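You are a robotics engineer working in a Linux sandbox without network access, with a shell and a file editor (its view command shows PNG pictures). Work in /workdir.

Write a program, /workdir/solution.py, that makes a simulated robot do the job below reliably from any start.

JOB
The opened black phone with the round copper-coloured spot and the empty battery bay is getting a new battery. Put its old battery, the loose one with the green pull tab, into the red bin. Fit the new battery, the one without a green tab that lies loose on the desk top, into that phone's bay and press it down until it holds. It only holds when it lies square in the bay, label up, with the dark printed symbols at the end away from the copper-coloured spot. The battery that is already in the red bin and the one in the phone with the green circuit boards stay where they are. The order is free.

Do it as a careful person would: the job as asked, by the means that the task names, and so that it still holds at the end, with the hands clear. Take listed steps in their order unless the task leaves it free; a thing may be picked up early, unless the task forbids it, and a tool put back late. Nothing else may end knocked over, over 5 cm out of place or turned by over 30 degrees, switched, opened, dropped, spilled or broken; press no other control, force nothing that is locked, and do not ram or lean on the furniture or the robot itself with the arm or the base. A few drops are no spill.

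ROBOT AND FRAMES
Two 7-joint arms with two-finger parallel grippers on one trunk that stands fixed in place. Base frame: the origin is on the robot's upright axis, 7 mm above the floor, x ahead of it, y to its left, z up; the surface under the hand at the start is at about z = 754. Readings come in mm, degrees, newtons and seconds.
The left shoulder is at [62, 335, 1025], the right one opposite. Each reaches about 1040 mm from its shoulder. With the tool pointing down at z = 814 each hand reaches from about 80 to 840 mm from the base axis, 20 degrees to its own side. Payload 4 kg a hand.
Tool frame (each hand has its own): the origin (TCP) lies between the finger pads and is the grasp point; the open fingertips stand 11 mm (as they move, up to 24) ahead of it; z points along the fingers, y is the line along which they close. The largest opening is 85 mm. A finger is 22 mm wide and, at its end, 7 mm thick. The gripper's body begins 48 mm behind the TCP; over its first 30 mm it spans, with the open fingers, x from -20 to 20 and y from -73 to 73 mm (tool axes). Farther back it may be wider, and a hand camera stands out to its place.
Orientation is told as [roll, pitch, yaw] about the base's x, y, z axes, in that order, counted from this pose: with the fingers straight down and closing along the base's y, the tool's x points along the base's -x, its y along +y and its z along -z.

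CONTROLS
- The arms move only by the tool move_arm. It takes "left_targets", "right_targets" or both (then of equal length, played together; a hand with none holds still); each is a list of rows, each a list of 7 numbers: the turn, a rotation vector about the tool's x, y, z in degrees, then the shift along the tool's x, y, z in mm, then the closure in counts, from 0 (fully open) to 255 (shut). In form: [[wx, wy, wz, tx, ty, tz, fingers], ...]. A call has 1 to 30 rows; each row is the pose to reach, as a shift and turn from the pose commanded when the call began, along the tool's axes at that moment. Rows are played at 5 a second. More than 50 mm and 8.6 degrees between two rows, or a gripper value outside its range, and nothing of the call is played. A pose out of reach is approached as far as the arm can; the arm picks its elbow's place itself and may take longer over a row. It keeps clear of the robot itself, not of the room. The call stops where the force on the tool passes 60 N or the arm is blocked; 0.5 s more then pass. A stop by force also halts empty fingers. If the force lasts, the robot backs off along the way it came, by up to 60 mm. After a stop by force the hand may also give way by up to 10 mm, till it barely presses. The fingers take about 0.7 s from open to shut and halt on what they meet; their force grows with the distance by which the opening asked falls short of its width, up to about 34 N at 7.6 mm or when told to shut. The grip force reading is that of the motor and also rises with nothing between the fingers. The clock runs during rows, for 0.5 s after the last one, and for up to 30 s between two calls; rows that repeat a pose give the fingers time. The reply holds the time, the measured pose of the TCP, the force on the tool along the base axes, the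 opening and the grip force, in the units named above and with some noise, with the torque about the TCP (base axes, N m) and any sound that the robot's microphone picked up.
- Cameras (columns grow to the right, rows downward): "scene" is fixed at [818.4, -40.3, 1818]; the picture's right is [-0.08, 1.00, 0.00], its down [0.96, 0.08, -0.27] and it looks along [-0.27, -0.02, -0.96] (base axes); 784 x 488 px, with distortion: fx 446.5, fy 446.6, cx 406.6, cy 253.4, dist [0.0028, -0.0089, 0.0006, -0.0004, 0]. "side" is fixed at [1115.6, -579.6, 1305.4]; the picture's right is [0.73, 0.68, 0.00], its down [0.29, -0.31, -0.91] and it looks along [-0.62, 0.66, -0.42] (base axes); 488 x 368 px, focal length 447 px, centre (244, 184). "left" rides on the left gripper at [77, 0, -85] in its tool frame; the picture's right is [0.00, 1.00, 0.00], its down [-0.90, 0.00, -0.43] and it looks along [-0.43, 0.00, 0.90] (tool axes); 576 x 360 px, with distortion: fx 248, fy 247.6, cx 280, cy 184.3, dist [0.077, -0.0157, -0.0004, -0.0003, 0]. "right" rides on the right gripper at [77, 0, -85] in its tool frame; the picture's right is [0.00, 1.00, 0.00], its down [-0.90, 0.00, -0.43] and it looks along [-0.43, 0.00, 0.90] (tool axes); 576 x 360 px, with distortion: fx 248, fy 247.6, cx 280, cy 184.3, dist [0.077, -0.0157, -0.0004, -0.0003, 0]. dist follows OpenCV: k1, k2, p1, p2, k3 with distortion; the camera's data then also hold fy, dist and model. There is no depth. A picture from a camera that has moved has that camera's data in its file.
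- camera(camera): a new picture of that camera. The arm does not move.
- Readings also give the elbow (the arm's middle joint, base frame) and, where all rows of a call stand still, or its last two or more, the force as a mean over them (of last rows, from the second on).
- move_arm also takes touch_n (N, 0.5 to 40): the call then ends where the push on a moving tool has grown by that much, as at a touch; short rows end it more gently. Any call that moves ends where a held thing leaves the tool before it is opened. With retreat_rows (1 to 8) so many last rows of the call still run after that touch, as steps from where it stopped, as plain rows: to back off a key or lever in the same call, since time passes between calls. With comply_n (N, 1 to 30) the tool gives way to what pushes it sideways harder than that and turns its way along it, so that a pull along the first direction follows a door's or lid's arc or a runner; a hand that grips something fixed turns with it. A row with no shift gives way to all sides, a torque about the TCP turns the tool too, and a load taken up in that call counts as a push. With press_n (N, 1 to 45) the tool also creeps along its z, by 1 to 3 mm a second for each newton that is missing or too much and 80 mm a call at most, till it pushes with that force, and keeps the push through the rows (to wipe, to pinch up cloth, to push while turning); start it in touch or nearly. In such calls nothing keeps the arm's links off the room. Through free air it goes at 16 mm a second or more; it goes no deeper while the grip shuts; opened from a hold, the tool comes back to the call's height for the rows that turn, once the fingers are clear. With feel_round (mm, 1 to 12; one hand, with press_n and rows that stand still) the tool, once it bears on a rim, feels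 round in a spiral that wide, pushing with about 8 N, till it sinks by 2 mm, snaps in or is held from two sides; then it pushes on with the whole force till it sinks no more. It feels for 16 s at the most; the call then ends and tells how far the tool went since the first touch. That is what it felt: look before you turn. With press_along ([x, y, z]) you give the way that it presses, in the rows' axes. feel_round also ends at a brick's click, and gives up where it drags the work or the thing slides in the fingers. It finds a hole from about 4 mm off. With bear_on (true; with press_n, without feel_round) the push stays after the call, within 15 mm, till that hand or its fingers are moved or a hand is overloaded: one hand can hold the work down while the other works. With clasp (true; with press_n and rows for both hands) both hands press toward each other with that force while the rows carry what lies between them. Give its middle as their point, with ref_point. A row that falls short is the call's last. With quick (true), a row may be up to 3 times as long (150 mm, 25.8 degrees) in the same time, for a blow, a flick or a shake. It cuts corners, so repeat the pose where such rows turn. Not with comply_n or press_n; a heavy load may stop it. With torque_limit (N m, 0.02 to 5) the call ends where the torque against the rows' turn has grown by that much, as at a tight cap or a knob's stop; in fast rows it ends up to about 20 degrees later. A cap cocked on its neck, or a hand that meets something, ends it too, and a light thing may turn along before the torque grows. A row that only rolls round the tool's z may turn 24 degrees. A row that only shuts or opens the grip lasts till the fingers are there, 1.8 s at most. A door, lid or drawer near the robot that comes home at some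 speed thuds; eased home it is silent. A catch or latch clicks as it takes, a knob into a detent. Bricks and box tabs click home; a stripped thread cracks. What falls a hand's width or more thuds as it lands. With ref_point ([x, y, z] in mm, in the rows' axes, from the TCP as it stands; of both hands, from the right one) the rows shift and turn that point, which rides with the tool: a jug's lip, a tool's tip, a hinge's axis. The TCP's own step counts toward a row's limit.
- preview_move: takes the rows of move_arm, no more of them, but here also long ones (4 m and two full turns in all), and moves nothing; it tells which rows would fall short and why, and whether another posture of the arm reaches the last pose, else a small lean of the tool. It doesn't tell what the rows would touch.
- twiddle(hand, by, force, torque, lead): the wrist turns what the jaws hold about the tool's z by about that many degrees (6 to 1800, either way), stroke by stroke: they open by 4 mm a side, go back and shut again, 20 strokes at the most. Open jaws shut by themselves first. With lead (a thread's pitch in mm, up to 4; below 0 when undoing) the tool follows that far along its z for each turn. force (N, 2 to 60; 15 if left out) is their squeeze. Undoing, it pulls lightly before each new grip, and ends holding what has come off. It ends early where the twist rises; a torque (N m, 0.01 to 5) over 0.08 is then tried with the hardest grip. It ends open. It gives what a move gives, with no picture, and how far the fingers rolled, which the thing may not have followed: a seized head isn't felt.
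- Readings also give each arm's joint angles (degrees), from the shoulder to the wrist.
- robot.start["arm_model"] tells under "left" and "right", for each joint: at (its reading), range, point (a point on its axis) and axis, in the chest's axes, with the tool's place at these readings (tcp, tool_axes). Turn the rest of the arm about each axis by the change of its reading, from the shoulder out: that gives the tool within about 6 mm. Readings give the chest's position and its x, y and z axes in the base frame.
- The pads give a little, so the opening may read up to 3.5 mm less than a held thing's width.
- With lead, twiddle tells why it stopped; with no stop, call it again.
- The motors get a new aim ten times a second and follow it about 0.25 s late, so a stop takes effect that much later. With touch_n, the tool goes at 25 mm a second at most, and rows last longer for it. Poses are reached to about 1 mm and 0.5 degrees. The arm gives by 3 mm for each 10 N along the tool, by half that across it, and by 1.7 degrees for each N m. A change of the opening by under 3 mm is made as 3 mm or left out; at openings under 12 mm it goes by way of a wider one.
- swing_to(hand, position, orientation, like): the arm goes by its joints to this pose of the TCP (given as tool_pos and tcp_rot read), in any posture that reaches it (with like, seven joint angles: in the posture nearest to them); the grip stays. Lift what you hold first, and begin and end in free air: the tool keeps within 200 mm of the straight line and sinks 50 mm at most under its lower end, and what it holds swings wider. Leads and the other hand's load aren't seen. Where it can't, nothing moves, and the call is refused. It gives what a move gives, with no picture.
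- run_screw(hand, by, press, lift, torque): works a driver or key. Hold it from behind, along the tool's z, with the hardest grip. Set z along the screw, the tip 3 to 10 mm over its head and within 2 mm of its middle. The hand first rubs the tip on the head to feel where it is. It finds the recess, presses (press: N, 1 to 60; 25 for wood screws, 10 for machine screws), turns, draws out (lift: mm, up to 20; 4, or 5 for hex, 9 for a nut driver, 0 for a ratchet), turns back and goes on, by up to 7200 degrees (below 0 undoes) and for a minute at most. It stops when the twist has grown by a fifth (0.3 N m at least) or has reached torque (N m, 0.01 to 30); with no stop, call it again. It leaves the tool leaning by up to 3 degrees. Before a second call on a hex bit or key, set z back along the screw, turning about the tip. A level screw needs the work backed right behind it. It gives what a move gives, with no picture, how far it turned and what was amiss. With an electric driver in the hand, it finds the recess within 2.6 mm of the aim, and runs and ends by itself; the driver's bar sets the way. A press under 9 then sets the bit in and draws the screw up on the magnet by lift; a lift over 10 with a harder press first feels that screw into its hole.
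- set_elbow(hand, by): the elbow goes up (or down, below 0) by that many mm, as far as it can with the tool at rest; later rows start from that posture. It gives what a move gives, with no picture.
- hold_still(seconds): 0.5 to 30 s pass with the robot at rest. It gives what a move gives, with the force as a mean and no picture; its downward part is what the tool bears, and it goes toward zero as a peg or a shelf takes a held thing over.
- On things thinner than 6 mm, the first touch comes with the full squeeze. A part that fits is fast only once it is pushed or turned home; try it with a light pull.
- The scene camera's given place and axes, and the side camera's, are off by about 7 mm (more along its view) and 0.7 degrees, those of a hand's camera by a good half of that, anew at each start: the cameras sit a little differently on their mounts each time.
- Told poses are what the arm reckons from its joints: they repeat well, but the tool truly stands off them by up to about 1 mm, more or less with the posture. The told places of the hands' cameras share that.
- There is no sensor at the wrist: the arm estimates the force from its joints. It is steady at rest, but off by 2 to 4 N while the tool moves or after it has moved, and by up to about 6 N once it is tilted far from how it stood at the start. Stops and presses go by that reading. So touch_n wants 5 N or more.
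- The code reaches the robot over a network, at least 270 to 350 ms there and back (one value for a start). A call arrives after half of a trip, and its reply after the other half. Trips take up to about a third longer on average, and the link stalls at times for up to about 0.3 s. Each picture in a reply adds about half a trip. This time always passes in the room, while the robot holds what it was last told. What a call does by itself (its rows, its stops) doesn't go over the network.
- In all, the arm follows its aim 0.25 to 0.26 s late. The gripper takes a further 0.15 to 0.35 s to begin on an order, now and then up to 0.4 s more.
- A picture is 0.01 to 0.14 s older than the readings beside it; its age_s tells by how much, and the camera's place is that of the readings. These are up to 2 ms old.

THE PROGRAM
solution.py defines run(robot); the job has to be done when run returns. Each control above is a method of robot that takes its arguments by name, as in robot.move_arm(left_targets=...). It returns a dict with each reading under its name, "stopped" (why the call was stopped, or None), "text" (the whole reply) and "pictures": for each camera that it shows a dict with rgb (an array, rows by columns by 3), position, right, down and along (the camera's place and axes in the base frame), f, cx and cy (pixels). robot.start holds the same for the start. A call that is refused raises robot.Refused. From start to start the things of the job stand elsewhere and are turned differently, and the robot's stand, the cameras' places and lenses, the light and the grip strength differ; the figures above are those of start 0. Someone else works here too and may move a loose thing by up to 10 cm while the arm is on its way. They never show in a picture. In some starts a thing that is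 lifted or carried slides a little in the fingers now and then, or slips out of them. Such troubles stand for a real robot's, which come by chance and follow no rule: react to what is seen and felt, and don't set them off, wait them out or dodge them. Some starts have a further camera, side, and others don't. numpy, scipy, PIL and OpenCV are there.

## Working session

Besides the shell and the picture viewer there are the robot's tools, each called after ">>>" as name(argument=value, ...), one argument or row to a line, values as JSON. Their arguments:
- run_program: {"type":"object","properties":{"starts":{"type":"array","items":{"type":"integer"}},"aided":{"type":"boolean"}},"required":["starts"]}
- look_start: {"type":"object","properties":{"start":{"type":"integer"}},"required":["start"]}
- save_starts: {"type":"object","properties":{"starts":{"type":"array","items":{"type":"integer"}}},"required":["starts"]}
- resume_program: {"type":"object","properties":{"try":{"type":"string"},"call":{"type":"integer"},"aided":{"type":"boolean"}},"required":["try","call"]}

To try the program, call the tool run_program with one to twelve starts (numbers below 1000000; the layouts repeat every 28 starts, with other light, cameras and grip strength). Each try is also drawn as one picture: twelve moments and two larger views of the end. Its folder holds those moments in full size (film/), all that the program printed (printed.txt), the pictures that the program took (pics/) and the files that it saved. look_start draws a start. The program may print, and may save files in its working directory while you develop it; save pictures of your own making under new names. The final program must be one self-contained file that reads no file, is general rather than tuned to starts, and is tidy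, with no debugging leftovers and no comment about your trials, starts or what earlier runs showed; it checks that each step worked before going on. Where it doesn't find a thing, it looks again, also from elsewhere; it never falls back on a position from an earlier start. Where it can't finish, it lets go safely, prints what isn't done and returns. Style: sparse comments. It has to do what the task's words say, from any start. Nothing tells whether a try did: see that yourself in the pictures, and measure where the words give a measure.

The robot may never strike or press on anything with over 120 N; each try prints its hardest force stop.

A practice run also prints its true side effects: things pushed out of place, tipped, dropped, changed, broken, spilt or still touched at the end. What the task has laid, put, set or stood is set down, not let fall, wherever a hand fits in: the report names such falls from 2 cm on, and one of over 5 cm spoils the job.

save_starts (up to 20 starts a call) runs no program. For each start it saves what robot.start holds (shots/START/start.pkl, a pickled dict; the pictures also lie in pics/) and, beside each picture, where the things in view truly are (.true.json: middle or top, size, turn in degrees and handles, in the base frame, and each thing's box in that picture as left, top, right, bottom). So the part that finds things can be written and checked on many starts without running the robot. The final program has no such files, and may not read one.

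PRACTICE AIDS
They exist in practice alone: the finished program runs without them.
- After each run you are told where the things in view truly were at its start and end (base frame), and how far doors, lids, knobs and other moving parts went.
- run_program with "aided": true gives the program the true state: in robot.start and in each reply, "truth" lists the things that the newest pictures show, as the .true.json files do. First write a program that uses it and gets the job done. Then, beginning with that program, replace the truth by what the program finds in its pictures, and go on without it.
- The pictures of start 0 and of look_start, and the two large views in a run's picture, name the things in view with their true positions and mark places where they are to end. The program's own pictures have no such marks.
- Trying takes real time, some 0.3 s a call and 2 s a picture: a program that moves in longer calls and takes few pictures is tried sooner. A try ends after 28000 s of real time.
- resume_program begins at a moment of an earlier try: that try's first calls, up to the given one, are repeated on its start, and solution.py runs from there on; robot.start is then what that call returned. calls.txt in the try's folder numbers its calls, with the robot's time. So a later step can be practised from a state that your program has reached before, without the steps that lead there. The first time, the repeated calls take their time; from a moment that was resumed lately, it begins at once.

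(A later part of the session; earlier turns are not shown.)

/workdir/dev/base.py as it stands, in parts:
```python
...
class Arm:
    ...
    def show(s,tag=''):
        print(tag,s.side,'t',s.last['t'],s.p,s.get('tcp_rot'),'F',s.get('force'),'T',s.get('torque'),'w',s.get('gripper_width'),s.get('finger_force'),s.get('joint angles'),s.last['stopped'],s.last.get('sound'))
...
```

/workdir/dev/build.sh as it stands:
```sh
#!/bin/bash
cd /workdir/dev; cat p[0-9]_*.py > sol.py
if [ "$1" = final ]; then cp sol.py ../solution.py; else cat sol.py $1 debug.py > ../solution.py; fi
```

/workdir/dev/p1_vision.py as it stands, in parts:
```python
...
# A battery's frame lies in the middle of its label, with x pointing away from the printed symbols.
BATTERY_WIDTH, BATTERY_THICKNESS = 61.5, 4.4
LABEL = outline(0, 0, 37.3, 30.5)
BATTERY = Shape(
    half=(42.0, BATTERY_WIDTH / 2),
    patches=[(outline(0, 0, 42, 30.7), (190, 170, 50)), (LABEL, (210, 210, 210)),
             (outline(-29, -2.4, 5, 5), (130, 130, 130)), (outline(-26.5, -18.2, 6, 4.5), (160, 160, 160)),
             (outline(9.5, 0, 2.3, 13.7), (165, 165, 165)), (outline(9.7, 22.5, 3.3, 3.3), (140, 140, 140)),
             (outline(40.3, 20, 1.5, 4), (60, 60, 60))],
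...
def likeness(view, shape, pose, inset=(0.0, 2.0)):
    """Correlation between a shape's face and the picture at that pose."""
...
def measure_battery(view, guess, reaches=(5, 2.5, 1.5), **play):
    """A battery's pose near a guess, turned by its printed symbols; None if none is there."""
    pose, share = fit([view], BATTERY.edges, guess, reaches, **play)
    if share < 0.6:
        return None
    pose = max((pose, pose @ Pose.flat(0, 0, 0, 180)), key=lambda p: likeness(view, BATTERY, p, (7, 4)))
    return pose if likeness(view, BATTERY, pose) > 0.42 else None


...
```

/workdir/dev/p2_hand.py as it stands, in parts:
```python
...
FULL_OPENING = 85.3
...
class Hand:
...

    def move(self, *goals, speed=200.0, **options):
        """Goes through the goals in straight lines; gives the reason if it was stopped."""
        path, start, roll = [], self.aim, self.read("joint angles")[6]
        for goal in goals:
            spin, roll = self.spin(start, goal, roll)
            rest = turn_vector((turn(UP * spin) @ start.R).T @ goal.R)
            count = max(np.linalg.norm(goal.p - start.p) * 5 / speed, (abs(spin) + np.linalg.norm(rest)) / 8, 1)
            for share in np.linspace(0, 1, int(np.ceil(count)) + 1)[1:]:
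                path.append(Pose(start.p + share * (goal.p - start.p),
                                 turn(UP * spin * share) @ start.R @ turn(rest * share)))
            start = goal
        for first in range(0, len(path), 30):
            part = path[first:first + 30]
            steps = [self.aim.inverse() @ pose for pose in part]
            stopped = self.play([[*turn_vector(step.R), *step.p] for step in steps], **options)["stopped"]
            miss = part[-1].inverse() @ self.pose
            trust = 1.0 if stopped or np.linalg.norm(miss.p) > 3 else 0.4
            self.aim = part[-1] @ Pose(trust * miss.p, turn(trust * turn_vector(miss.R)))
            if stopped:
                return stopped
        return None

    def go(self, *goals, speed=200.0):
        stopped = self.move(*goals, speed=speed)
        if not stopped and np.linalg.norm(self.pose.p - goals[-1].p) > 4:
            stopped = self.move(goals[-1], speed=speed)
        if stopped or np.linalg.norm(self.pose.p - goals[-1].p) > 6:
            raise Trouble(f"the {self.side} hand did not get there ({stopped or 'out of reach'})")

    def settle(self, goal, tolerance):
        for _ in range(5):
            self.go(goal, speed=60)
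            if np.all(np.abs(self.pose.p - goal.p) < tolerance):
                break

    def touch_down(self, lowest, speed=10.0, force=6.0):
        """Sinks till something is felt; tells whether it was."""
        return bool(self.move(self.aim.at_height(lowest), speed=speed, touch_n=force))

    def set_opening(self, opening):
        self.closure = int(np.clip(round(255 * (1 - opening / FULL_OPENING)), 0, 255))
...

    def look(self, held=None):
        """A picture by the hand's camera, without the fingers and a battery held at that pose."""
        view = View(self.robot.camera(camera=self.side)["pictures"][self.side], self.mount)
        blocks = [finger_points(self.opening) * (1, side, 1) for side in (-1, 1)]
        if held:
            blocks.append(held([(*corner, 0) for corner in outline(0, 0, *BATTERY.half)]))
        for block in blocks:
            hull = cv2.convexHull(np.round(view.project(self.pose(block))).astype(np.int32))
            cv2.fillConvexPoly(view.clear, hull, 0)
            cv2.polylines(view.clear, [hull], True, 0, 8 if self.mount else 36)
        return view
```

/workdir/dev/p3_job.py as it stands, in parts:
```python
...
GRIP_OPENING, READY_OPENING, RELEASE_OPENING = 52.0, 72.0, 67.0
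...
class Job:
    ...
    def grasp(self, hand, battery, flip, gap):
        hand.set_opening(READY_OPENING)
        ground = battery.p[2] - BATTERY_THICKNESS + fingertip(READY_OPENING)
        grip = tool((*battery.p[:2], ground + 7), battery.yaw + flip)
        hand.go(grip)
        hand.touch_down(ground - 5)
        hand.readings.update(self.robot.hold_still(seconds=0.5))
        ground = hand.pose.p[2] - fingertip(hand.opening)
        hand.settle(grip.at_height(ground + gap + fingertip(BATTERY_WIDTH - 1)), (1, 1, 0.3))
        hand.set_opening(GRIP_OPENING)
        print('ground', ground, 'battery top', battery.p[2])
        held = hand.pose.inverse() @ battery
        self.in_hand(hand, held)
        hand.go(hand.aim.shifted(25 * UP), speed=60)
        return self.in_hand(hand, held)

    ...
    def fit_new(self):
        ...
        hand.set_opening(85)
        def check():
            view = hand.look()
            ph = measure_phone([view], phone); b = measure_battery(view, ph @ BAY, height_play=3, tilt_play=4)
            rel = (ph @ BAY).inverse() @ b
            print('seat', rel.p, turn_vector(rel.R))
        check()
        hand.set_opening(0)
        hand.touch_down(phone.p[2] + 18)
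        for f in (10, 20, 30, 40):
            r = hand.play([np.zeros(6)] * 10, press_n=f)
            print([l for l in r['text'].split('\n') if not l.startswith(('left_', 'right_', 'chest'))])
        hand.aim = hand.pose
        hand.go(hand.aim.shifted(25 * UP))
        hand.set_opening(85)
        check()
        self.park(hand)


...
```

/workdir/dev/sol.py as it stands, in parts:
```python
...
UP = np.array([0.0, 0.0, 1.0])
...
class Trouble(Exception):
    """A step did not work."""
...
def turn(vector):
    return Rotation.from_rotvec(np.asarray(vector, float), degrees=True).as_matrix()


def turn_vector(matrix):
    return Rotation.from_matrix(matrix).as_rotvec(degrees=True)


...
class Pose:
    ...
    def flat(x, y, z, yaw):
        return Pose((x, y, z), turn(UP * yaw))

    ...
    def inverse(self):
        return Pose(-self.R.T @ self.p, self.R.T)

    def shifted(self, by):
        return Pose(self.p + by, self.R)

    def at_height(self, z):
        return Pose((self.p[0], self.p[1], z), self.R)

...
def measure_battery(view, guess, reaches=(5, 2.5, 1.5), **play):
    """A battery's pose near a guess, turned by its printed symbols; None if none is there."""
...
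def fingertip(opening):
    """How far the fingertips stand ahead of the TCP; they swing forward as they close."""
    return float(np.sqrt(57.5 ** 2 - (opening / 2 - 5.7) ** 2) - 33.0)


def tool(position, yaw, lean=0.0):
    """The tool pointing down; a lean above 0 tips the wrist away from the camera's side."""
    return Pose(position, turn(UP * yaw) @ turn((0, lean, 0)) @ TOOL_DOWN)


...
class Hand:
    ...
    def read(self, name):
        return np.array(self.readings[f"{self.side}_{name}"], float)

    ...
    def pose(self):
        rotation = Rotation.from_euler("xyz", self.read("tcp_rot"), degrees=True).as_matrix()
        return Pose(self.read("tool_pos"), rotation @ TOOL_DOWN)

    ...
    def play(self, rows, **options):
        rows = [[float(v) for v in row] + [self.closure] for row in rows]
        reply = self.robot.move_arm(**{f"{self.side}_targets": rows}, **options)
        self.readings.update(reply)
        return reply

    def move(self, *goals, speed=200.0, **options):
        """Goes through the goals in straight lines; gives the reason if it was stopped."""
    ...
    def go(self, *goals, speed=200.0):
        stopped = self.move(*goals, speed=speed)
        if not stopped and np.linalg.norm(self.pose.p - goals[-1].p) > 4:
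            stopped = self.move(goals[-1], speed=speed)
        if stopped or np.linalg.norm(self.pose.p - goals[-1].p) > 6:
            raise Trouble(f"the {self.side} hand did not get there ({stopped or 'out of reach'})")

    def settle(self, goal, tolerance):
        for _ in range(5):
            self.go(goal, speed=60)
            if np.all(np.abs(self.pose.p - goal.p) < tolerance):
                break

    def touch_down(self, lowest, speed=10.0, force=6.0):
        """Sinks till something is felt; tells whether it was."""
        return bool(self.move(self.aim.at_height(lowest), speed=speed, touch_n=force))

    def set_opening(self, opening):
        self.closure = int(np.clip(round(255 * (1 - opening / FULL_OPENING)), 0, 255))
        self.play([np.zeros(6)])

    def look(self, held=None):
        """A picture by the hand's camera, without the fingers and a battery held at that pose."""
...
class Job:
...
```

View /tmp/m.png

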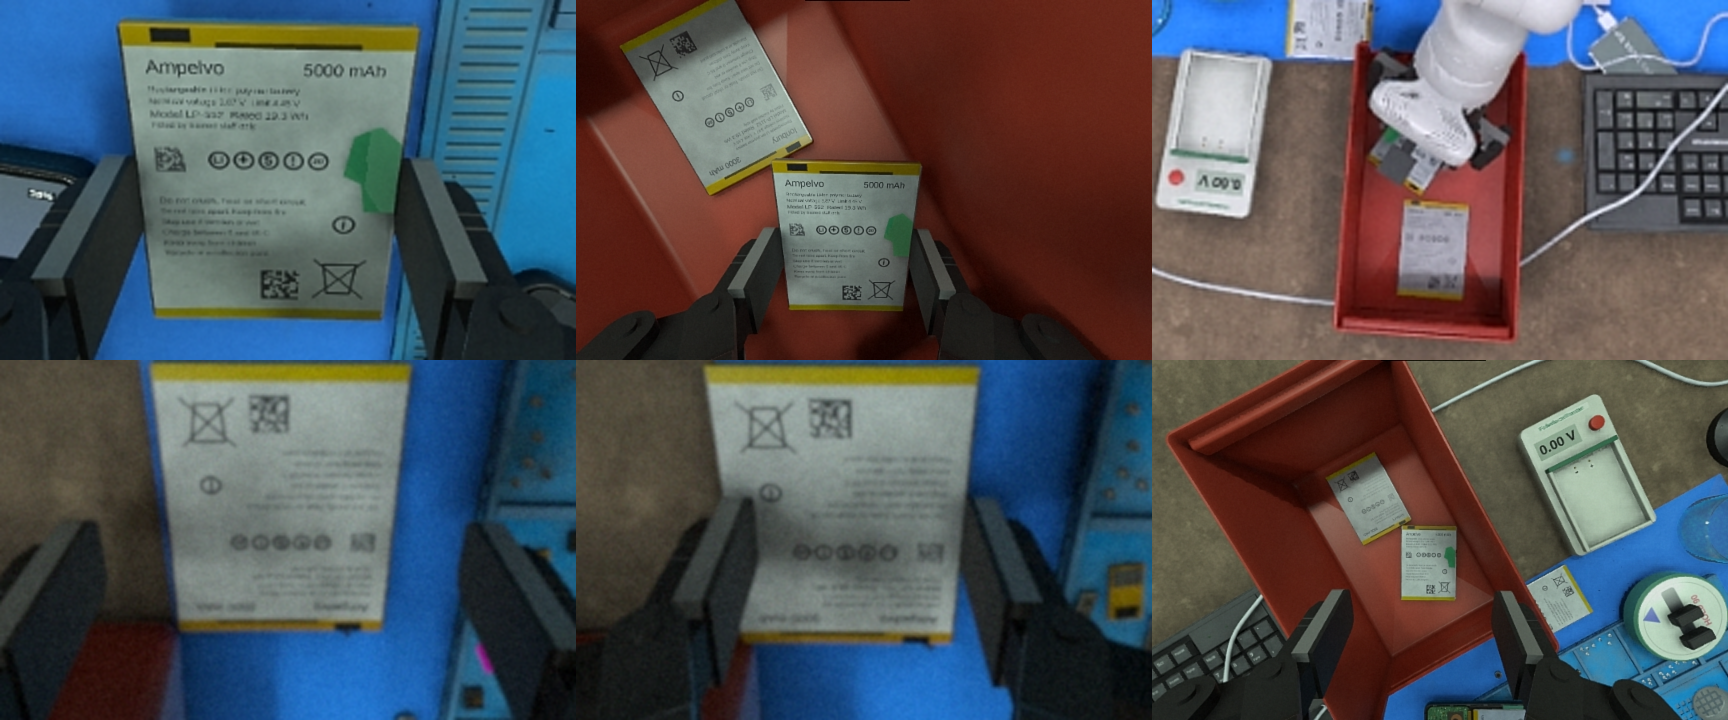

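```bash
cd /workdir/dev; sed -n '68,72p' ../runs/005_start0/calls.txt; sed -i "s/extra = \[l for l/extra = [l.replace('the force on the tool changed by as much as was asked; the commanded pose now lies on the row'+chr(39)+'s line, as far along as the tool got','TOUCH') for l/" debug.py; cat > x1.py <<'E'
def run(robot):
    job=Job(robot); h=job.right; job.desk=754.5
    h.mount=Pose([1.2,-0.27,-0.89],turn([0.44,0.35,-0.31]))
    h.closure=40
    h.go(tool((693,-157,800),92.9)); h.go(tool((520,-160,800),92.9))
    for w in (85,72,62,52,0):
        h.set_opening(w); h.go(tool((520,-160,757+fingertip(w)+5),92.9)); h.touch_down(750+fingertip(w))
        print('RES',h.opening,h.pose.p[2],h.pose.p[2]-fingertip(h.opening),h.read('force'))
        h.go(tool((520,-160,795),92.9))
    b=Pose.flat(694,-157,757.5,93)
    for z,steps in ((772.4,[52]),(772.4,[58]),(773.2,[65,62,59]),(773.2,[65,62,59,56,52]),(773.8,[64,59]),(774.4,[64,59]),(773.2,[52])):
        h.set_opening(80)
        h.go(tool((*b.p[:2],795),b.yaw)); b=measure_battery(h.look(),b)
        h.set_opening(70)
        h.settle(tool((*b.p[:2],z),b.yaw),(0.7,1,0.25))
        print('RES try',z,steps,h.pose.p)
        for w in steps:
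            h.set_opening(w); print('RES    ',w,h.opening,h.read('finger_force'),h.pose.p,h.read('force'))
        h.look()
        h.go(h.aim.shifted(8*UP),speed=40); p=measure_battery(h.look(),b.shifted(6*UP),height_play=5,tilt_play=4)
        print('RES  lifted',h.opening,h.read('finger_force'),p and h.pose.inverse()@p)
        h.go(h.aim.at_height(z+0.5),speed=40) if h.opening>60 else None
        h.set_opening(70)
E
./build.sh x1.py
```

```text
68 105.3 s move_arm
69 105.6 s camera
70 107.3 s move_arm
71 108.3 s move_arm
72 110.5 s move_arm
```

>>> resume_program(
  try="005_start0",
  call=70,
  aided=true,
)

```text
start 0: the program ran to its end; ended at 232 s after 108 calls; force stops 0; side effects: none; picture: runs/006_start0/film.png
truly, at the start (base frame, mm): green-tab battery middle [509.0, 153.0, 756.0], turned -87.0 degrees; red battery bin middle [834.0, -42.0, 818.0], turned -88.0 degrees; opened black phone middle [397.0, 15.0, 760.0], turned -27.0 degrees; needle cap middle [525.0, -264.0, 871.0], turned -87.0 degrees; spirit bottle cap middle [584.0, 244.0, 859.0], turned -87.0 degrees; steel tweezers middle [420.0, -201.0, 761.0], turned -65.0 degrees; tweezer leg middle [415.0, -209.0, 761.0], turned to -0.0 degrees (shut 0.0, open 4.0); grey back shell middle [434.0, -103.0, 760.0], turned -75.0 degrees; speaker cover middle [366.0, -46.0, 762.0], turned -27.0 degrees; needle bottle middle [525.0, -264.0, 808.0], turned -87.0 degrees; cased phone middle [419.0, 252.0, 758.0], turned -99.0 degrees; flat pry tool middle [407.0, -250.0, 758.0], turned -61.0 degrees; board cover middle [422.0, 63.0, 762.0], turned -27.0 degrees; white phone plug middle [342.0, 308.0, 756.0], turned 96.0 degrees
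truly, at the end (base frame, mm): green-tab battery middle [798.0, -63.0, 762.0], turned -118.0 degrees; red battery bin middle [834.0, -42.0, 818.0], turned -88.0 degrees; opened black phone middle [397.0, 15.0, 760.0], turned -27.0 degrees; new battery middle [696.0, -158.0, 756.0], turned 3.0 degrees; old phone screw middle [634.0, -171.0, 758.0], turned -57.0 degrees; old phone screw middle [632.0, -177.0, 758.0], turned -20.0 degrees; old phone screw middle [632.0, -184.0, 758.0], turned -51.0 degrees; old phone screw middle [627.0, -174.0, 758.0], turned -74.0 degrees; old phone screw middle [635.0, -193.0, 758.0], turned -20.0 degrees; yellow flex strip middle [622.0, -140.0, 757.0], turned -77.0 degrees; old phone screw middle [635.0, -205.0, 758.0], turned -25.0 degrees; old phone screw middle [627.0, -201.0, 758.0], turned -47.0 degrees; shield can middle [613.0, -154.0, 757.0], turned -78.0 degrees; pink pull tab middle [624.0, -110.0, 757.0], turned -62.0 degrees; shield can middle [609.0, -127.0, 757.0], turned -83.0 degrees; shield can middle [629.0, -91.0, 757.0], turned -79.0 degrees
truly, parts that move: tweezer leg turns from 0 (shut) to 4 (open) degrees: -0 at the start, -0 to -0 on the way, -0 at the end; heat plate dial turns from 0 (shut) to 240 (open) degrees: 0 at the start, 0 to 0 on the way, 0 at the end; heat plate switch turns from -12 (shut) to 12 (open) degrees: -12 at the start, -12 to -12 on the way, -12 at the end; precision screwdriver swivel cap turns from 0 (shut) to 360 (open) degrees: -0 at the start, -0 to -0 on the way, -0 at the end; green battery pull tab turns from 0 (shut) to 150 (open) degrees: 7.9 at the start, 7.2 to 7.9 on the way, 7.2 at the end; pad Enter key slides from 0 (shut) to 2 (open) mm: -0 at the start, -0 to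 -0 on the way, -0 at the end; pad plus key slides from 0 (shut) to 2 (open) mm: -0 at the start, -0 to -0 on the way, -0 at the end; pad minus key slides from 0 (shut) to 2 (open) mm: -0 at the start, -0 to -0 on the way, -0 at the end
```

```bash
cd /workdir/runs; d=$(ls -d * | tail -1); echo $d; grep -E 'RES|TRUE new|CRASH|Error' $d/log.txt | cut -c1-150
```

```text
006_start0
      TRUE new battery [694.0, -158.0, 756.0] 3.0 0
RES 85.7 769.5 758.6123308889615 [-1.3  0.   1. ]
RES 72.4 773.3 757.5557695721842 [-1.2 -0.7  0.6]
RES 61.9 777.3 758.6406591215102 [-0.4 -0.4  1.5]
RES 52.4 777.0 756.2784959257468 [-1.  -0.2  0.1]
RES 0.0 780.1 755.8832192447006 [-0.7 -0.5 -0.9]
RES try 772.4 [52] [ 693.5 -157.6  772.2]
RES     52 61.9 31.6 [ 693.9 -156.5  773.2] [ 2.   0.8 -0.9]
      TRUE new battery [694.0, -159.0, 763.0] 3.0 0
      TRUE new battery [694.0, -158.0, 763.0] 3.0 0
RES  lifted 61.9 32.1 <[-0.05 -0.06 16.58] yaw -179.75 tilt 0.9>
      TRUE new battery [694.0, -158.0, 756.0] 3.0 0
RES try 772.4 [58] [ 693.3 -157.1  772.5]
RES     58 61.9 19.4 [ 693.4 -157.3  772.5] [ 0.6 -1.7  0.1]
      TRUE new battery [694.0, -158.0, 764.0] 3.0 0
RES  lifted 61.9 19.1 <[-0.63  0.31 15.77] yaw 179.84 tilt 0.9>
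      TRUE new battery [694.0, -158.0, 756.0] 3.0 0
RES try 773.2 [65, 62, 59] [ 693.7 -156.7  773.1]
RES     65 65.3 0.1 [ 694.1 -157.1  773.2] [ 0.8 -0.8 -0.3]
RES     62 62.6 0.1 [ 694.1 -157.1  773.3] [ 0.8 -0.9 -0.4]
RES     59 61.9 18.1 [ 694.  -157.   773.4] [ 1.  -0.7 -0.6]
      TRUE new battery [694.0, -158.0, 763.0] 3.0 0
      TRUE new battery [694.0, -158.0, 764.0] 3.0 0
RES  lifted 61.9 18.1 <[-0.25 -0.04 16.25] yaw -179.97 tilt 0.9>
      TRUE new battery [694.0, -158.0, 757.0] 3.0 0
      TRUE new battery [694.0, -158.0, 756.0] 3.0 0
RES try 773.2 [65, 62, 59, 56, 52] [ 693.8 -157.1  773.2]
RES     65 65.3 0.0 [ 693.7 -157.1  773.2] [-0.3 -0.7 -1.1]
RES     62 61.9 1.6 [ 693.7 -157.1  773.1] [ 0.3 -0.7 -1.4]
RES     59 61.9 17.9 [ 693.7 -157.1  773.2] [-0.2 -0.8 -1. ]
RES     56 61.9 18.8 [ 693.7 -157.1  773.2] [ 0.  -1.  -0.9]
RES     52 61.9 32.3 [ 693.7 -157.1  773.3] [ 0.1 -1.1 -1.2]
      TRUE new battery [694.0, -158.0, 764.0] 3.0 0
RES  lifted 61.9 32.6 <[-0.22  0.28 16.61] yaw 179.91 tilt 0.9>
      TRUE new battery [695.0, -158.0, 757.0] 3.0 0
      TRUE new battery [694.0, -158.0, 756.0] 3.0 0
RES try 773.8 [64, 59] [ 693.2 -157.1  774. ]
RES     64 63.9 0.1 [ 693.9 -157.3  774. ] [-1.2 -0.6 -1.5]
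RES     59 61.9 18.8 [ 693.9 -157.3  774.2] [-1.  -0.8 -1.5]
      TRUE new battery [694.0, -158.0, 763.0] 3.0 0
      TRUE new battery [694.0, -158.0, 764.0] 3.0 0
RES  lifted 61.9 19.0 <[-0.46  0.02 16.59] yaw -179.91 tilt 0.9>
      TRUE new battery [694.0, -158.0, 756.0] 3.0 0
RES try 774.4 [64, 59] [ 693.8 -157.1  774.2]
RES     64 64.3 0.1 [ 694.1 -157.1  774.6] [ 0.3 -0.4 -1.2]
      TRUE new battery [695.0, -158.0, 756.0] 3.0 0
RES     59 59.5 0.8 [ 694.4 -156.5  776.6] [-1.2 -0.8  1.2]
RES  lifted 59.2 0.0 <[ 0.18 -0.58 26.41] yaw 179.82 tilt 0.9>
RES try 773.2 [52] [ 695.4 -156.4  773.4]
      TRUE new battery [696.0, -158.0, 756.0] 3.0 0
RES     52 61.9 29.3 [ 695.3 -156.3  773.7] [-1.1  1.3  0.6]
      TRUE new battery [696.0, -158.0, 763.0] 3.0 0
      TRUE new battery [696.0, -158.0, 764.0] 3.0 0
RES  lifted 61.9 29.6 <[ 0.75 -0.52 16.32] yaw -179.63 tilt 0.9>
      TRUE new battery [696.0, -158.0, 756.0] 3.0 0
```

```bash
cd /workdir/dev; cat > x1.py <<'E'
def run(robot):
    job=Job(robot); h=job.right; job.desk=754.5
    h.mount=Pose([1.2,-0.27,-0.89],turn([0.44,0.35,-0.31]))
    h.closure=40
    def still(): h.readings.update(robot.hold_still(seconds=0.5))
    for p in ((694,-157,800),(694,-157,780),(695,-158,780),(694,-157,779),(694,-157,779),(694,-157,777)):
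        g=tool(p,92.9); h.move(g); h.aim=g; e=[h.pose.p-p]
        for i in range(2): still(); e.append(h.pose.p-p)
        print('RES',p,*e,h.read('tcp_rot'))
    for w,sp,f in ((72,10,6),(72,10,6),(72,4,6),(72,4,6),(72,20,6),(85,4,6),(66,4,6)):
        h.set_opening(w); h.go(tool((694,-157,759+fingertip(w)),92.9)); f0=h.read('force')[2]; h.touch_down(748+fingertip(w),sp,f)
        g=lambda:f'{h.pose.p[2]-fingertip(h.opening):.2f}/{h.read("force")[2]:.1f}'
        o=[g()]
        for n in (6,12):
            h.play([np.zeros(6)]*6,press_n=n); o.append(g())
        print('RES',w,sp,f0,*o); h.aim=h.pose
        h.move(tool((694,-157,782),92.9)); print('RES   back',h.pose.p)
E
./build.sh x1.py
```

```text
(no output)
```

>>> resume_program(
  try="005_start0",
  call=70,
)

```text
start 0: the program ran to its end; ended at 199 s after 60 calls; force stops 0; side effects: none; picture: runs/007_start0/film.png
truly, at the start (base frame, mm): green-tab battery middle [509.0, 153.0, 756.0], turned -87.0 degrees; red battery bin middle [834.0, -42.0, 818.0], turned -88.0 degrees; opened black phone middle [397.0, 15.0, 760.0], turned -27.0 degrees; needle cap middle [525.0, -264.0, 871.0], turned -87.0 degrees; spirit bottle cap middle [584.0, 244.0, 859.0], turned -87.0 degrees; steel tweezers middle [420.0, -201.0, 761.0], turned -65.0 degrees; tweezer leg middle [415.0, -209.0, 761.0], turned to -0.0 degrees (shut 0.0, open 4.0); grey back shell middle [434.0, -103.0, 760.0], turned -75.0 degrees; speaker cover middle [366.0, -46.0, 762.0], turned -27.0 degrees; needle bottle middle [525.0, -264.0, 808.0], turned -87.0 degrees; cased phone middle [419.0, 252.0, 758.0], turned -99.0 degrees; flat pry tool middle [407.0, -250.0, 758.0], turned -61.0 degrees; board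 cover middle [422.0, 63.0, 762.0], turned -27.0 degrees; white phone plug middle [342.0, 308.0, 756.0], turned 96.0 degrees
truly, at the end (base frame, mm): green-tab battery middle [798.0, -63.0, 762.0], turned -118.0 degrees; red battery bin middle [834.0, -42.0, 818.0], turned -88.0 degrees; opened black phone middle [397.0, 15.0, 760.0], turned -27.0 degrees; new battery middle [694.0, -158.0, 756.0], turned 3.0 degrees; old phone screw middle [634.0, -171.0, 758.0], turned -57.0 degrees; old phone screw middle [632.0, -177.0, 758.0], turned -20.0 degrees; old phone screw middle [632.0, -184.0, 758.0], turned -51.0 degrees; old phone screw middle [627.0, -174.0, 758.0], turned -74.0 degrees; old phone screw middle [635.0, -193.0, 758.0], turned -20.0 degrees; yellow flex strip middle [622.0, -140.0, 757.0], turned -77.0 degrees; old phone screw middle [635.0, -205.0, 758.0], turned -25.0 degrees; old phone screw middle [627.0, -201.0, 758.0], turned -47.0 degrees; shield can middle [613.0, -154.0, 757.0], turned -78.0 degrees; pink pull tab middle [624.0, -110.0, 757.0], turned -62.0 degrees; shield can middle [609.0, -127.0, 757.0], turned -83.0 degrees; shield can middle [601.0, -145.0, 757.0], turned -94.0 degrees
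truly, parts that move: tweezer leg turns from 0 (shut) to 4 (open) degrees: -0 at the start, -0 to -0 on the way, -0 at the end
```

```bash
cd /workdir/runs; d=$(ls -d * | tail -1); echo $d; grep -E 'RES|TRUE new|CRASH|Error' $d/log.txt | cut -c1-150
```

```text
007_start0
RES (694, -157, 800) [-0.2 -0.5  0.4] [-0.1 -0.3  0.5] [-0.1 -0.3  0.5] [ 0.   0.  92.9]
RES (694, -157, 780) [0.2 0.1 0.8] [0.2 0.  0.4] [0.2 0.  0.4] [ 0.   0.  92.9]
RES (695, -158, 780) [-0.1  0.   0.4] [-0.1  0.2  0.5] [-0.2  0.2  0.4] [ 0.   0.  92.9]
RES (694, -157, 779) [-0.3  0.   0.3] [-0.2 -0.1  0.3] [-0.1 -0.1  0.3] [ 0.   0.  92.9]
RES (694, -157, 779) [-0.1 -0.1  0.3] [-0.1 -0.1  0.3] [-0.1 -0.1  0.3] [ 0.   0.  92.9]
RES (694, -157, 777) [-0.4 -0.1 -0.1] [-0.1 -0.1  0.4] [-0.2 -0.1  0.3] [ 0.   0.  92.9]
RES 72 10 -0.6 753.36/-0.1 753.28/6.4 753.07/12.1
RES   back [ 693.2 -157.1  772.1]
RES 72 10 -2.1 753.76/1.5 753.48/5.9 752.97/12.6
RES   back [ 692.9 -156.8  773.6]
RES 72 4 -0.6 753.36/1.9 753.18/6.2 753.07/11.7
RES   back [ 693.1 -156.8  773.6]
RES 72 4 -1.5 753.46/0.8 753.38/6.3 753.17/11.2
RES   back [ 693.9 -156.9  772.4]
RES 72 20 -1.8 753.56/0.5 753.48/5.8 753.10/12.7
RES   back [ 694.1 -156.7  773.3]
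RES 85 4 -0.2 753.34/1.0 753.14/5.8 753.21/11.3
RES   back [ 693.4 -157.   774.1]
RES 66 4 -0.1 753.48/1.2 753.16/5.3 753.15/12.1
RES   back [ 693.5 -156.4  773.1]
```

```bash
cd /workdir/dev; python3 - <<'E'
s=open('p2_hand.py').read()
a=s.index('    def move(self'); b=s.index('    def look(self')
s=s[:a]+'''    def move(self, *goals, speed=200.0, **options):
        """Goes through the goals in straight lines and comes to rest; gives the reason if it was stopped."""
        path, start, roll = [], self.aim, self.read("joint angles")[6]
        for goal in goals:
            spin, roll = self.spin(start, goal, roll)
            rest = turn_vector((turn(UP * spin) @ start.R).T @ goal.R)
            count = max(np.linalg.norm(goal.p - start.p) * 5 / speed, (abs(spin) + np.linalg.norm(rest)) / 8)
            pace = np.convolve(np.ones(int(count) + 1), [1] if options else [1, 1, 1])
            for share in np.cumsum(pace) / pace.sum():
                path.append(Pose(start.p + share * (goal.p - start.p),
                                 turn(UP * spin * share) @ start.R @ turn(rest * share)))
            start = goal
        path += path[-1:] * 2
        for first in range(0, len(path), 30):
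            part = path[first:first + 30]
            steps = [self.aim.inverse() @ pose for pose in part]
            stopped = self.play([[*turn_vector(step.R), *step.p] for step in steps], **options)["stopped"]
            self.aim = part[-1]
            if stopped:
                break
        self.aim = self.pose
        return stopped

    def go(self, *goals, speed=200.0, tolerance=3.0):
        stopped = self.move(*goals, speed=speed)
        for _ in range(2):
            if not stopped and np.abs(self.pose.p - goals[-1].p).max() > tolerance:
                stopped = self.move(goals[-1], speed=speed)
        if stopped or np.linalg.norm(self.pose.p - goals[-1].p) > tolerance + 3:
            raise Trouble(f"the {self.side} hand did not get there ({stopped or 'out of reach'})")

    def touch_down(self, lowest, speed=10.0, force=6.0):
        """Sinks till something is felt; tells whether it was."""
        return bool(self.move(self.aim.at_height(lowest), speed=speed, touch_n=force))

    def set_opening(self, *openings):
        for opening in openings:
            self.closure = int(np.clip(round(255 * (1 - opening / FULL_OPENING)), 0, 255))
            self.play([np.zeros(6)])

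'''+s[b:]
open('p2_hand.py','w').write(s)
s=open('p3_job.py').read()
s=s.replace("""        hand.touch_down(ground - 5)
        hand.readings.update(self.robot.hold_still(seconds=0.5))
""","""        hand.touch_down(ground - 9)
""").replace("""        hand.settle(grip.at_height(ground + gap + fingertip(BATTERY_WIDTH - 1)), (1, 1, 0.3))
        hand.set_opening(GRIP_OPENING)""","""        hand.go(grip.at_height(ground + gap + fingertip(BATTERY_WIDTH)), tolerance=0.3)
        hand.set_opening(65.5, 62.3, 59, GRIP_OPENING)""").replace("0, 1.2)","0, 0.8)")
s=s.replace("hand.go(hand.aim.shifted(25 * UP))","hand.go(hand.aim.shifted(25 * UP), speed=60)").replace("hand.touch_down(phone.p[2] + 18)","hand.touch_down(phone.p[2] + 14)")
open('p3_job.py','w').write(s)
s=open('p1_vision.py').read()
s=s.replace("= 61.5, 4.4","= 62.0, 4.4")
s=s.replace("""    return pose if likeness(view, BATTERY, pose) > 0.42 else None
""","""    return pose if likeness(view, BATTERY, pose) > 0.42 and likeness(view, BATTERY, pose, (7, 4)) > 0.25 else None
""")
open('p1_vision.py','w').write(s)
E
./build.sh; cat > show.sh <<'E'
#!/bin/bash
# show.sh run from to
d=$(ls -d /workdir/runs/$1* | tail -1)
sed -n "/#$2 /,/#$3 /p" $d/log.txt | grep -v ' cam ' | sed -e 's/, /,/g' -e 's/^ *//' -e 's/ j4,7 [-0-9.]* [-0-9.]*//' | cut -c1-${4:-170}
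E
chmod +x show.sh
```

```text
(no output)
```

>>> run_program(
  starts=[0],
  aided=true,
)

```text
start 0: the program ran to its end; ended at 190 s after 107 calls; force stops 0; side effects: none; picture: runs/008_start0/film.png
truly, at the start (base frame, mm): green-tab battery middle [509.0, 153.0, 756.0], turned -87.0 degrees; red battery bin middle [834.0, -42.0, 818.0], turned -88.0 degrees; opened black phone middle [397.0, 15.0, 760.0], turned -27.0 degrees; needle cap middle [525.0, -264.0, 871.0], turned -87.0 degrees; spirit bottle cap middle [584.0, 244.0, 859.0], turned -87.0 degrees; steel tweezers middle [420.0, -201.0, 761.0], turned -65.0 degrees; tweezer leg middle [415.0, -209.0, 761.0], turned to -0.0 degrees (shut 0.0, open 4.0); grey back shell middle [434.0, -103.0, 760.0], turned -75.0 degrees; speaker cover middle [366.0, -46.0, 762.0], turned -27.0 degrees; needle bottle middle [525.0, -264.0, 808.0], turned -87.0 degrees; cased phone middle [419.0, 252.0, 758.0], turned -99.0 degrees; flat pry tool middle [407.0, -250.0, 758.0], turned -61.0 degrees; board cover middle [422.0, 63.0, 762.0], turned -27.0 degrees; white phone plug middle [342.0, 308.0, 756.0], turned 96.0 degrees
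truly, at the end (base frame, mm): green-tab battery middle [798.0, -62.0, 762.0], turned -118.0 degrees; red battery bin middle [834.0, -42.0, 818.0], turned -88.0 degrees; opened black phone middle [397.0, 15.0, 760.0], turned -27.0 degrees; new battery middle [389.0, 2.0, 762.0], turned -27.0 degrees; speaker cover middle [366.0, -46.0, 762.0], turned -27.0 degrees; speaker cover screw middle [344.0, -28.0, 762.0], turned -27.0 degrees; speaker cover screw middle [393.0, -53.0, 762.0], turned -27.0 degrees; speaker cover screw middle [350.0, -45.0, 762.0], turned -27.0 degrees; speaker cover screw middle [375.0, -58.0, 762.0], turned -27.0 degrees; board cover middle [422.0, 63.0, 762.0], turned -27.0 degrees; SIM card middle [444.0, -35.0, 757.0], turned -32.0 degrees; SIM tray middle [449.0, -27.0, 757.0], turned -32.0 degrees; precision screwdriver middle [496.0, 1.0, 762.0], turned -59.0 degrees; grey back shell middle [434.0, -103.0, 760.0], turned -75.0 degrees; precision screwdriver swivel cap middle [527.0, -51.0, 763.0], turned to -0.0 degrees (shut 0.0, open 360.0); camera bracket middle [544.0, -30.0, 757.0], turned -84.0 degrees
truly, parts that move: tweezer leg turns from 0 (shut) to 4 (open) degrees: -0 at the start, -0 to -0 on the way, -0 at the end; heat plate dial turns from 0 (shut) to 240 (open) degrees: 0 at the start, 0 to 0 on the way, 0 at the end; heat plate switch turns from -12 (shut) to 12 (open) degrees: -12 at the start, -12 to -12 on the way, -12 at the end; precision screwdriver swivel cap turns from 0 (shut) to 360 (open) degrees: -0 at the start, -0 to -0 on the way, -0 at the end; green battery pull tab turns from 0 (shut) to 150 (open) degrees: 7.9 at the start, 6.7 to 7.9 on the way, 6.7 at the end; pad Enter key slides from 0 (shut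) to 2 (open) mm: -0 at the start, -0 to -0 on the way, -0 at the end; pad plus key slides from 0 (shut) to 2 (open) mm: -0 at the start, -0 to -0 on the way, -0 at the end; pad minus key slides from 0 (shut) to 2 (open) mm: -0 at the start, -0 to -0 on the way, -0 at the end
CRASH Traceback (most recent call last):
```

```bash
cd /workdir; grep calibrate runs/008*/log.txt; dev/show.sh 008 79 200
```

```text
    calibrate (array([ 4.08, -1.85,  6.09]), array([ 0.14,  0.13, -0.64]), 759.3890941528159)
    calibrate (array([ 1.01, -0.14, -1.01]), array([ 0.43,  0.36, -0.19]), 755.829813027892)
#79 t154.4 r [693.2,-156.7,772.4] [-0.2,-0.2,92.5] F [0.5,0.0,-0.1] w 72.4 0.1
#80 t156.2 r [694.2,-157.7,772.5] [-0.2,-0.2,92.5] F [-0.2,1.2,-0.9] w 72.4 0.0
#81 t158.0 r [693.6,-156.5,773.6] [0.2,0.3,93.0] F [0.2,0.1,-1.5] w 72.4 0.1
#82 t159.8 r [693.6,-156.5,773.5] [0.2,0.3,93.0] F [0.3,0.0,-1.4] w 65.3 0.0
#83 t161.3 r [693.6,-156.5,773.5] [0.2,0.3,93.0] F [0.2,0.0,-1.6] w 62.6 0.0
#84 t162.8 r [693.6,-156.5,773.7] [0.2,0.3,93.0] F [0.3,0.1,-1.4] w 61.9 19.0
#85 t164.0 r [693.6,-156.5,773.8] [0.2,0.3,93.0] F [0.4,0.1,-1.5] w 61.9 32.9
ground 753.3557695721843 battery top 757.0529566684718
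measure_battery <[ 693.59 -157.24  757.  ] yaw 93.03 tilt 1.0>
held [ 0.65 -0.01 16.8 ] [-0.1  -1.29 -0.04]
#87 t166.8 r [693.9,-156.5,798.8] [0.2,0.3,93.0] F [-0.3,0.9,-2.7] w 61.9 32.6
TRUE new battery [694.0,-158.0,781.0] 3.0 0
measure_battery <[ 693.83 -157.22  782.18] yaw 92.94 tilt 1.0>
held [ 0.62  0.05 16.63] [ 0.   -1.33  0.06]
#89 t171.9 r [389.5,2.1,809.9] [0.0,1.0,62.8] F [0.5,-0.4,-1.6] w 61.9 33.1
TRUE new battery [390.0,1.0,792.0] -27.0 1
measure_battery <[389.31   1.35 793.12] yaw 62.85 tilt 0.4>
held [ 0.46 -0.18 16.79] [-0.14 -1.36 -0.05]
measure_phone None
rel [-1.12 -0.43 29.15] [ 0.14 -0.36  0.3 ]
#92 t174.8 r [389.7,3.7,792.8] [-0.2,1.5,62.2] F [-0.4,0.3,-1.0] w 61.9 32.8
TRUE new battery [390.0,2.0,775.0] -28.0 1
measure_battery <[389.28   2.72 776.66] yaw 62.36 tilt 0.2>
held [ 0.64 -0.03 16.16] [-0.21 -1.26 -0.15]
measure_phone None
rel [ 0.08  0.23 12.69] [ 0.01  0.24 -0.19]
#95 t177.7 r [389.7,3.4,786.2] [-0.2,1.5,62.7] F [-0.6,-1.8,-0.8] w 61.9 32.6
TRUE new battery [390.0,2.0,769.0] -27.0 1
measure_battery <[389.69   2.36 770.3 ] yaw 62.78 tilt 0.3>
held [ 0.51 -0.41 15.92] [-0.16 -1.21 -0.08]
measure_phone None
rel [-0.05 -0.29  6.32] [-0.04  0.29  0.23]
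#98 t180.5 r [389.8,3.6,783.1] [0.1,1.1,62.2] F [-0.4,-0.6,-0.6] w 61.9 33.3
TRUE new battery [390.0,2.0,765.0] -28.0 1
measure_battery <[389.31   2.44 766.69] yaw 62.37 tilt 0.3>
held [ 0.94 -0.14 16.43] [-0.23 -1.1  -0.17]
measure_phone <[396.04  13.99 763.52] yaw 62.49 tilt 0.0>
rel [0.35 0.03 3.18] [ 0.33 -0.   -0.12]
#101 t183.4 r [389.6,3.4,784.0] [-0.4,0.8,62.2] F [-0.6,-0.8,-2.7] w 61.9 32.7
TRUE new battery [390.0,2.0,766.0] -28.0 1
measure_battery <[389.41   2.79 767.54] yaw 62.39 tilt 0.3>
held [ 0.4   0.   16.46] [-0.33 -1.13 -0.19]
measure_phone None
rel [0.7  0.11 4.02] [-0.07 -0.33 -0.1 ]
#104 t186.2 r [389.1,3.3,783.7] [-0.4,0.8,62.7] F [0.2,-1.8,-0.2] w 67.3 0.1
TRUE new battery [389.0,2.0,762.0] -27.0 0
#105 t187.9 r [388.8,3.2,803.9] [-0.4,0.8,62.7] F [0.0,0.0,-2.3] w 67.3 0.0
#106 t189.4 r [388.8,3.1,803.8] [-0.4,0.8,62.7] F [-0.2,-0.1,-2.2] w 85.3 0.0
measure_phone None
CRASH Traceback (most recent call last):
File "solution.py",line 787,in run
try: _run(_Spy(robot))
~~~~^^^^^^^^^^^^^
File "solution.py",line 741,in run
job.fit_new()
~~~~~~~~~~~^^
File "solution.py",line 721,in fit_new
check()
~~~~~^^
File "solution.py",line 718,in check
ph = measure_phone([view],phone); b = measure_battery(view,ph @ BAY,height_play=3,tilt_play=4)
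~~~^~~~~
TypeError: unsupported operand type(s) for @: 'NoneType' and 'Pose'
```

```bash
cd /workdir/dev; cat > x1.py <<'E'
def run(robot):
    job=Job(robot); h=job.right; job.desk=754.5
    h.mount=Pose([1.01,-0.14,-1.01],turn([0.43,0.36,-0.19]))
    rng=np.random.default_rng(0)
    g=tool((389,3,830),62.6)
    for dp,dr in [(0,0)]+[(0.5,0)]*4+[(0.5,0.2)]*5+[(3,0)]*3+[(3,1)]*4+[(0,0)]*2:
        d,r=rng.normal(size=3)*dp,rng.normal(size=3)*dr
        g=Pose(g.p+d,turn(r)@g.R); h.move(g); h.aim=g
        print('RES',d,r,'err',h.pose.p-g.p,turn_vector(h.pose.R@g.R.T))
    for p,y,l in (((389,3,800),62.6,0),((389,3,800),62.6,25),((425,-15,810),62.6,10),((355,20,810),62.6,10),((389,3,810),150,10),((389,3,810),242,10),((389,3,800),62.6,0)):
        h.go(tool(p,y,l)); h.look()
    h.set_opening(0)
    h.touch_down(775)
    print('RES touch',h.pose.p[2]-fingertip(0))
    for f in (8,14,20,26,32,40):
        h.play([np.zeros(6)]*8,press_n=f)
    h.aim=h.pose; h.go(tool((389,3,805),62.6),speed=60); h.set_opening(85); h.look()
E
./build.sh x1.py
```

```text
(no output)
```

>>> resume_program(
  try="008_start0",
  call=106,
  aided=true,
)

```text
start 0: the program ran to its end; ended at 275 s after 45 calls; force stops 0; side effects: none; picture: runs/009_start0/film.png
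truly, at the start (base frame, mm): green-tab battery middle [509.0, 153.0, 756.0], turned -87.0 degrees; red battery bin middle [834.0, -42.0, 818.0], turned -88.0 degrees; opened black phone middle [397.0, 15.0, 760.0], turned -27.0 degrees; needle cap middle [525.0, -264.0, 871.0], turned -87.0 degrees; spirit bottle cap middle [584.0, 244.0, 859.0], turned -87.0 degrees; steel tweezers middle [420.0, -201.0, 761.0], turned -65.0 degrees; tweezer leg middle [415.0, -209.0, 761.0], turned to -0.0 degrees (shut 0.0, open 4.0); grey back shell middle [434.0, -103.0, 760.0], turned -75.0 degrees; speaker cover middle [366.0, -46.0, 762.0], turned -27.0 degrees; needle bottle middle [525.0, -264.0, 808.0], turned -87.0 degrees; cased phone middle [419.0, 252.0, 758.0], turned -99.0 degrees; flat pry tool middle [407.0, -250.0, 758.0], turned -61.0 degrees; board cover middle [422.0, 63.0, 762.0], turned -27.0 degrees; white phone plug middle [342.0, 308.0, 756.0], turned 96.0 degrees
truly, at the end (base frame, mm): green-tab battery middle [798.0, -62.0, 762.0], turned -118.0 degrees; red battery bin middle [834.0, -42.0, 818.0], turned -88.0 degrees; opened black phone middle [398.0, 17.0, 760.0], turned -27.0 degrees; new battery middle [391.0, 5.0, 761.0], turned -27.0 degrees; speaker cover middle [366.0, -44.0, 762.0], turned -27.0 degrees; speaker cover screw middle [344.0, -26.0, 762.0], turned -27.0 degrees; speaker cover screw middle [394.0, -52.0, 762.0], turned -27.0 degrees; speaker cover screw middle [351.0, -43.0, 762.0], turned -27.0 degrees; speaker cover screw middle [376.0, -56.0, 762.0], turned -27.0 degrees; SIM card middle [445.0, -34.0, 757.0], turned -32.0 degrees; SIM tray middle [449.0, -27.0, 757.0], turned -32.0 degrees; board cover middle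 [423.0, 65.0, 762.0], turned -27.0 degrees; precision screwdriver middle [497.0, 1.0, 762.0], turned -59.0 degrees; grey back shell middle [435.0, -103.0, 760.0], turned -75.0 degrees; precision screwdriver swivel cap middle [527.0, -51.0, 763.0], turned to 0.0 degrees (shut 0.0, open 360.0); camera bracket middle [544.0, -29.0, 757.0], turned -84.0 degrees
truly, parts that move: tweezer leg turns from 0 (shut) to 4 (open) degrees: -0 at the start, -0 to -0 on the way, -0 at the end; heat plate dial turns from 0 (shut) to 240 (open) degrees: 0 at the start, 0 to 0 on the way, 0 at the end; heat plate switch turns from -12 (shut) to 12 (open) degrees: -12 at the start, -12 to -12 on the way, -12 at the end; precision screwdriver swivel cap turns from 0 (shut) to 360 (open) degrees: -0 at the start, -0 to -0 on the way, 0 at the end; green battery pull tab turns from 0 (shut) to 150 (open) degrees: 7.9 at the start, 6.7 to 7.9 on the way, 6.7 at the end; pad Enter key slides from 0 (shut) to 2 (open) mm: -0 at the start, -0 to -0 on the way, -0 at the end; pad plus key slides from 0 (shut) to 2 (open) mm: -0 at the start, -0 to -0 on the way, -0 at the end; pad minus key slides from 0 (shut) to 2 (open) mm: -0 at the start, -0 to -0 on the way, -0 at the end
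```

```bash
cd /workdir; grep -E 'RES' runs/009*/log.txt; dev/show.sh 009 34 200
```

```text
RES [ 0. -0.  0.] [ 0. -0.  0.] err [0.3 0.  0.5] [-0.31  0.05 -0.4 ]
RES [ 0.65  0.47 -0.35] [-0. -0.  0.] err [0.25 0.13 0.25] [-0.4  0.1 -0.4]
RES [-1.16 -0.11 -0.62] [-0. -0. -0.] err [0.21 0.24 0.07] [-0.4  0.1 -0.4]
RES [ 0.21  0.52 -0.06] [ 0. -0.  0.] err [ 0.   -0.19  0.24] [-0.31  0.05 -0.4 ]
RES [ 0.45  0.05 -0.37] [-0. -0.  0.] err [-0.45 -0.23  0.61] [-0.31  0.05 -0.4 ]
RES [-0.5  -0.1  -0.08] [0.11 0.04 0.07] err [ 0.06 -0.13  0.59] [-0.42  0.01 -0.47]
RES [-0.33 -0.06  0.39] [ 0.3  -0.25  0.3 ] err [ 0.18  0.14 -0.  ] [-0.23  0.34 -0.27]
RES [0.67 0.39 0.13] [-0.06  0.29  0.39] err [-0.39 -0.35 -0.13] [-0.17  0.05 -0.16]
RES [0.9  0.66 0.18] [-0.24 -0.    0.13] err [-0.09  0.09 -0.51] [ 0.08  0.05 -0.3 ]
RES [-0.64  0.2   0.21] [ 0.14 -0.24 -0.13] err [0.56 0.09 0.37] [-0.06  0.28 -0.16]
RES [-1.31 -3.51  5.22] [-0.  0. -0.] err [-0.44  0.4   0.25] [-0.06  0.28 -0.16]
RES [4.75 3.96 1.9 ] [-0.  0.  0.] err [-0.09  0.24 -0.35] [-0.06  0.28 -0.16]
RES [ 3.01 -1.85  5.47] [-0. -0.  0.] err [0.2  0.29 0.69] [-0.06  0.28 -0.16]
RES [0.15 6.01 0.57] [-0.63 -0.38 -1.09] err [ 0.05  0.49 -0.38] [-0.42  0.05 -0.07]
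RES [-3.83  1.89  1.74] [ 1.29 -0.75  1.69] err [0.19 0.29 0.38] [-0.24  0.16 -0.06]
RES [-0.86  4.72 -1.3 ] [-0.74  0.25  1.03] err [0.35 0.67 0.28] [-0.35 -0.24 -0.3 ]
RES [ 0.48 -1.76 -4.02] [-1.4   0.5   0.99] err [-0.23  0.63 -0.4 ] [-0.46  0.04 -0.18]
RES [-0. -0.  0.] [-0. -0.  0.] err [-0.33  0.63 -0.4 ] [-0.46  0.04 -0.18]
RES [-0.  0. -0.] [ 0. -0.  0.] err [-0.33  0.63 -0.4 ] [-0.46  0.04 -0.18]
RES touch 764.0832192447006
#34 t251.5 r [389.2,2.9,799.7] [0.3,0.2,62.4] F [1.5,0.6,-1.1] w 0.0 27.5
#35 t254.1 r [389.6,2.9,788.3] [0.3,0.2,62.4] F [-0.7,-0.6,-0.3] w 0.0 27.2 touch_n=6.0 stopped in row 9 (right hand): TOUCH
RES touch 764.0832192447006
#36 t256.6 r [390.2,3.3,788.0] [0.3,0.0,62.4] F [-2.3,-0.9,8.4] w 0.0 24.1 press_n=8
TRUE opened black phone [396.0,15.0,760.0] -27.0 0
TRUE new battery [391.0,3.0,762.0] -27.0 0
#37 t258.9 r [389.8,3.4,786.8] [0.3,0.0,62.4] F [-3.5,-2.0,12.4] w 0.0 23.8 press_n=14 heard: snap
TRUE opened black phone [397.0,15.0,760.0] -27.0 0
TRUE new battery [390.0,3.0,761.0] -27.0 0
#38 t261.3 r [390.1,3.7,786.7] [0.2,0.0,62.4] F [-4.6,-3.9,20.5] w 0.0 23.6 press_n=20
TRUE opened black phone [397.0,15.0,759.0] -27.0 0
TRUE new battery [391.0,3.0,761.0] -27.0 0
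#39 t263.8 r [390.5,4.0,786.8] [0.1,-0.1,62.4] F [-3.8,-4.8,26.3] w 0.0 23.7 press_n=26
TRUE opened black phone [397.0,16.0,759.0] -27.0 0
TRUE new battery [391.0,4.0,761.0] -27.0 0
#40 t266.1 r [390.8,4.5,786.7] [0.1,-0.2,62.4] F [-4.5,-4.5,32.0] w 0.0 24.3 press_n=32
#41 t268.6 r [391.0,5.0,786.8] [0.0,-0.2,62.4] F [-5.2,-6.1,40.0] w 0.0 24.1 press_n=40
TRUE opened black phone [398.0,17.0,759.0] -27.0 0
TRUE new battery [392.0,5.0,761.0] -27.0 0
#42 t270.6 r [388.8,2.7,787.0] [0.2,-0.2,62.4] F [1.4,1.6,3.4] w 0.0 24.1
TRUE opened black phone [398.0,17.0,760.0] -27.0 0
#43 t272.6 r [388.6,1.2,802.0] [0.0,0.4,62.9] F [-0.6,1.5,-3.8] w 0.0 27.5
TRUE new battery [391.0,5.0,761.0] -27.0 0
#44 t274.4 r [388.5,1.2,801.9] [0.0,0.4,62.9] F [-0.5,1.4,-4.0] w 85.3 0.1
```

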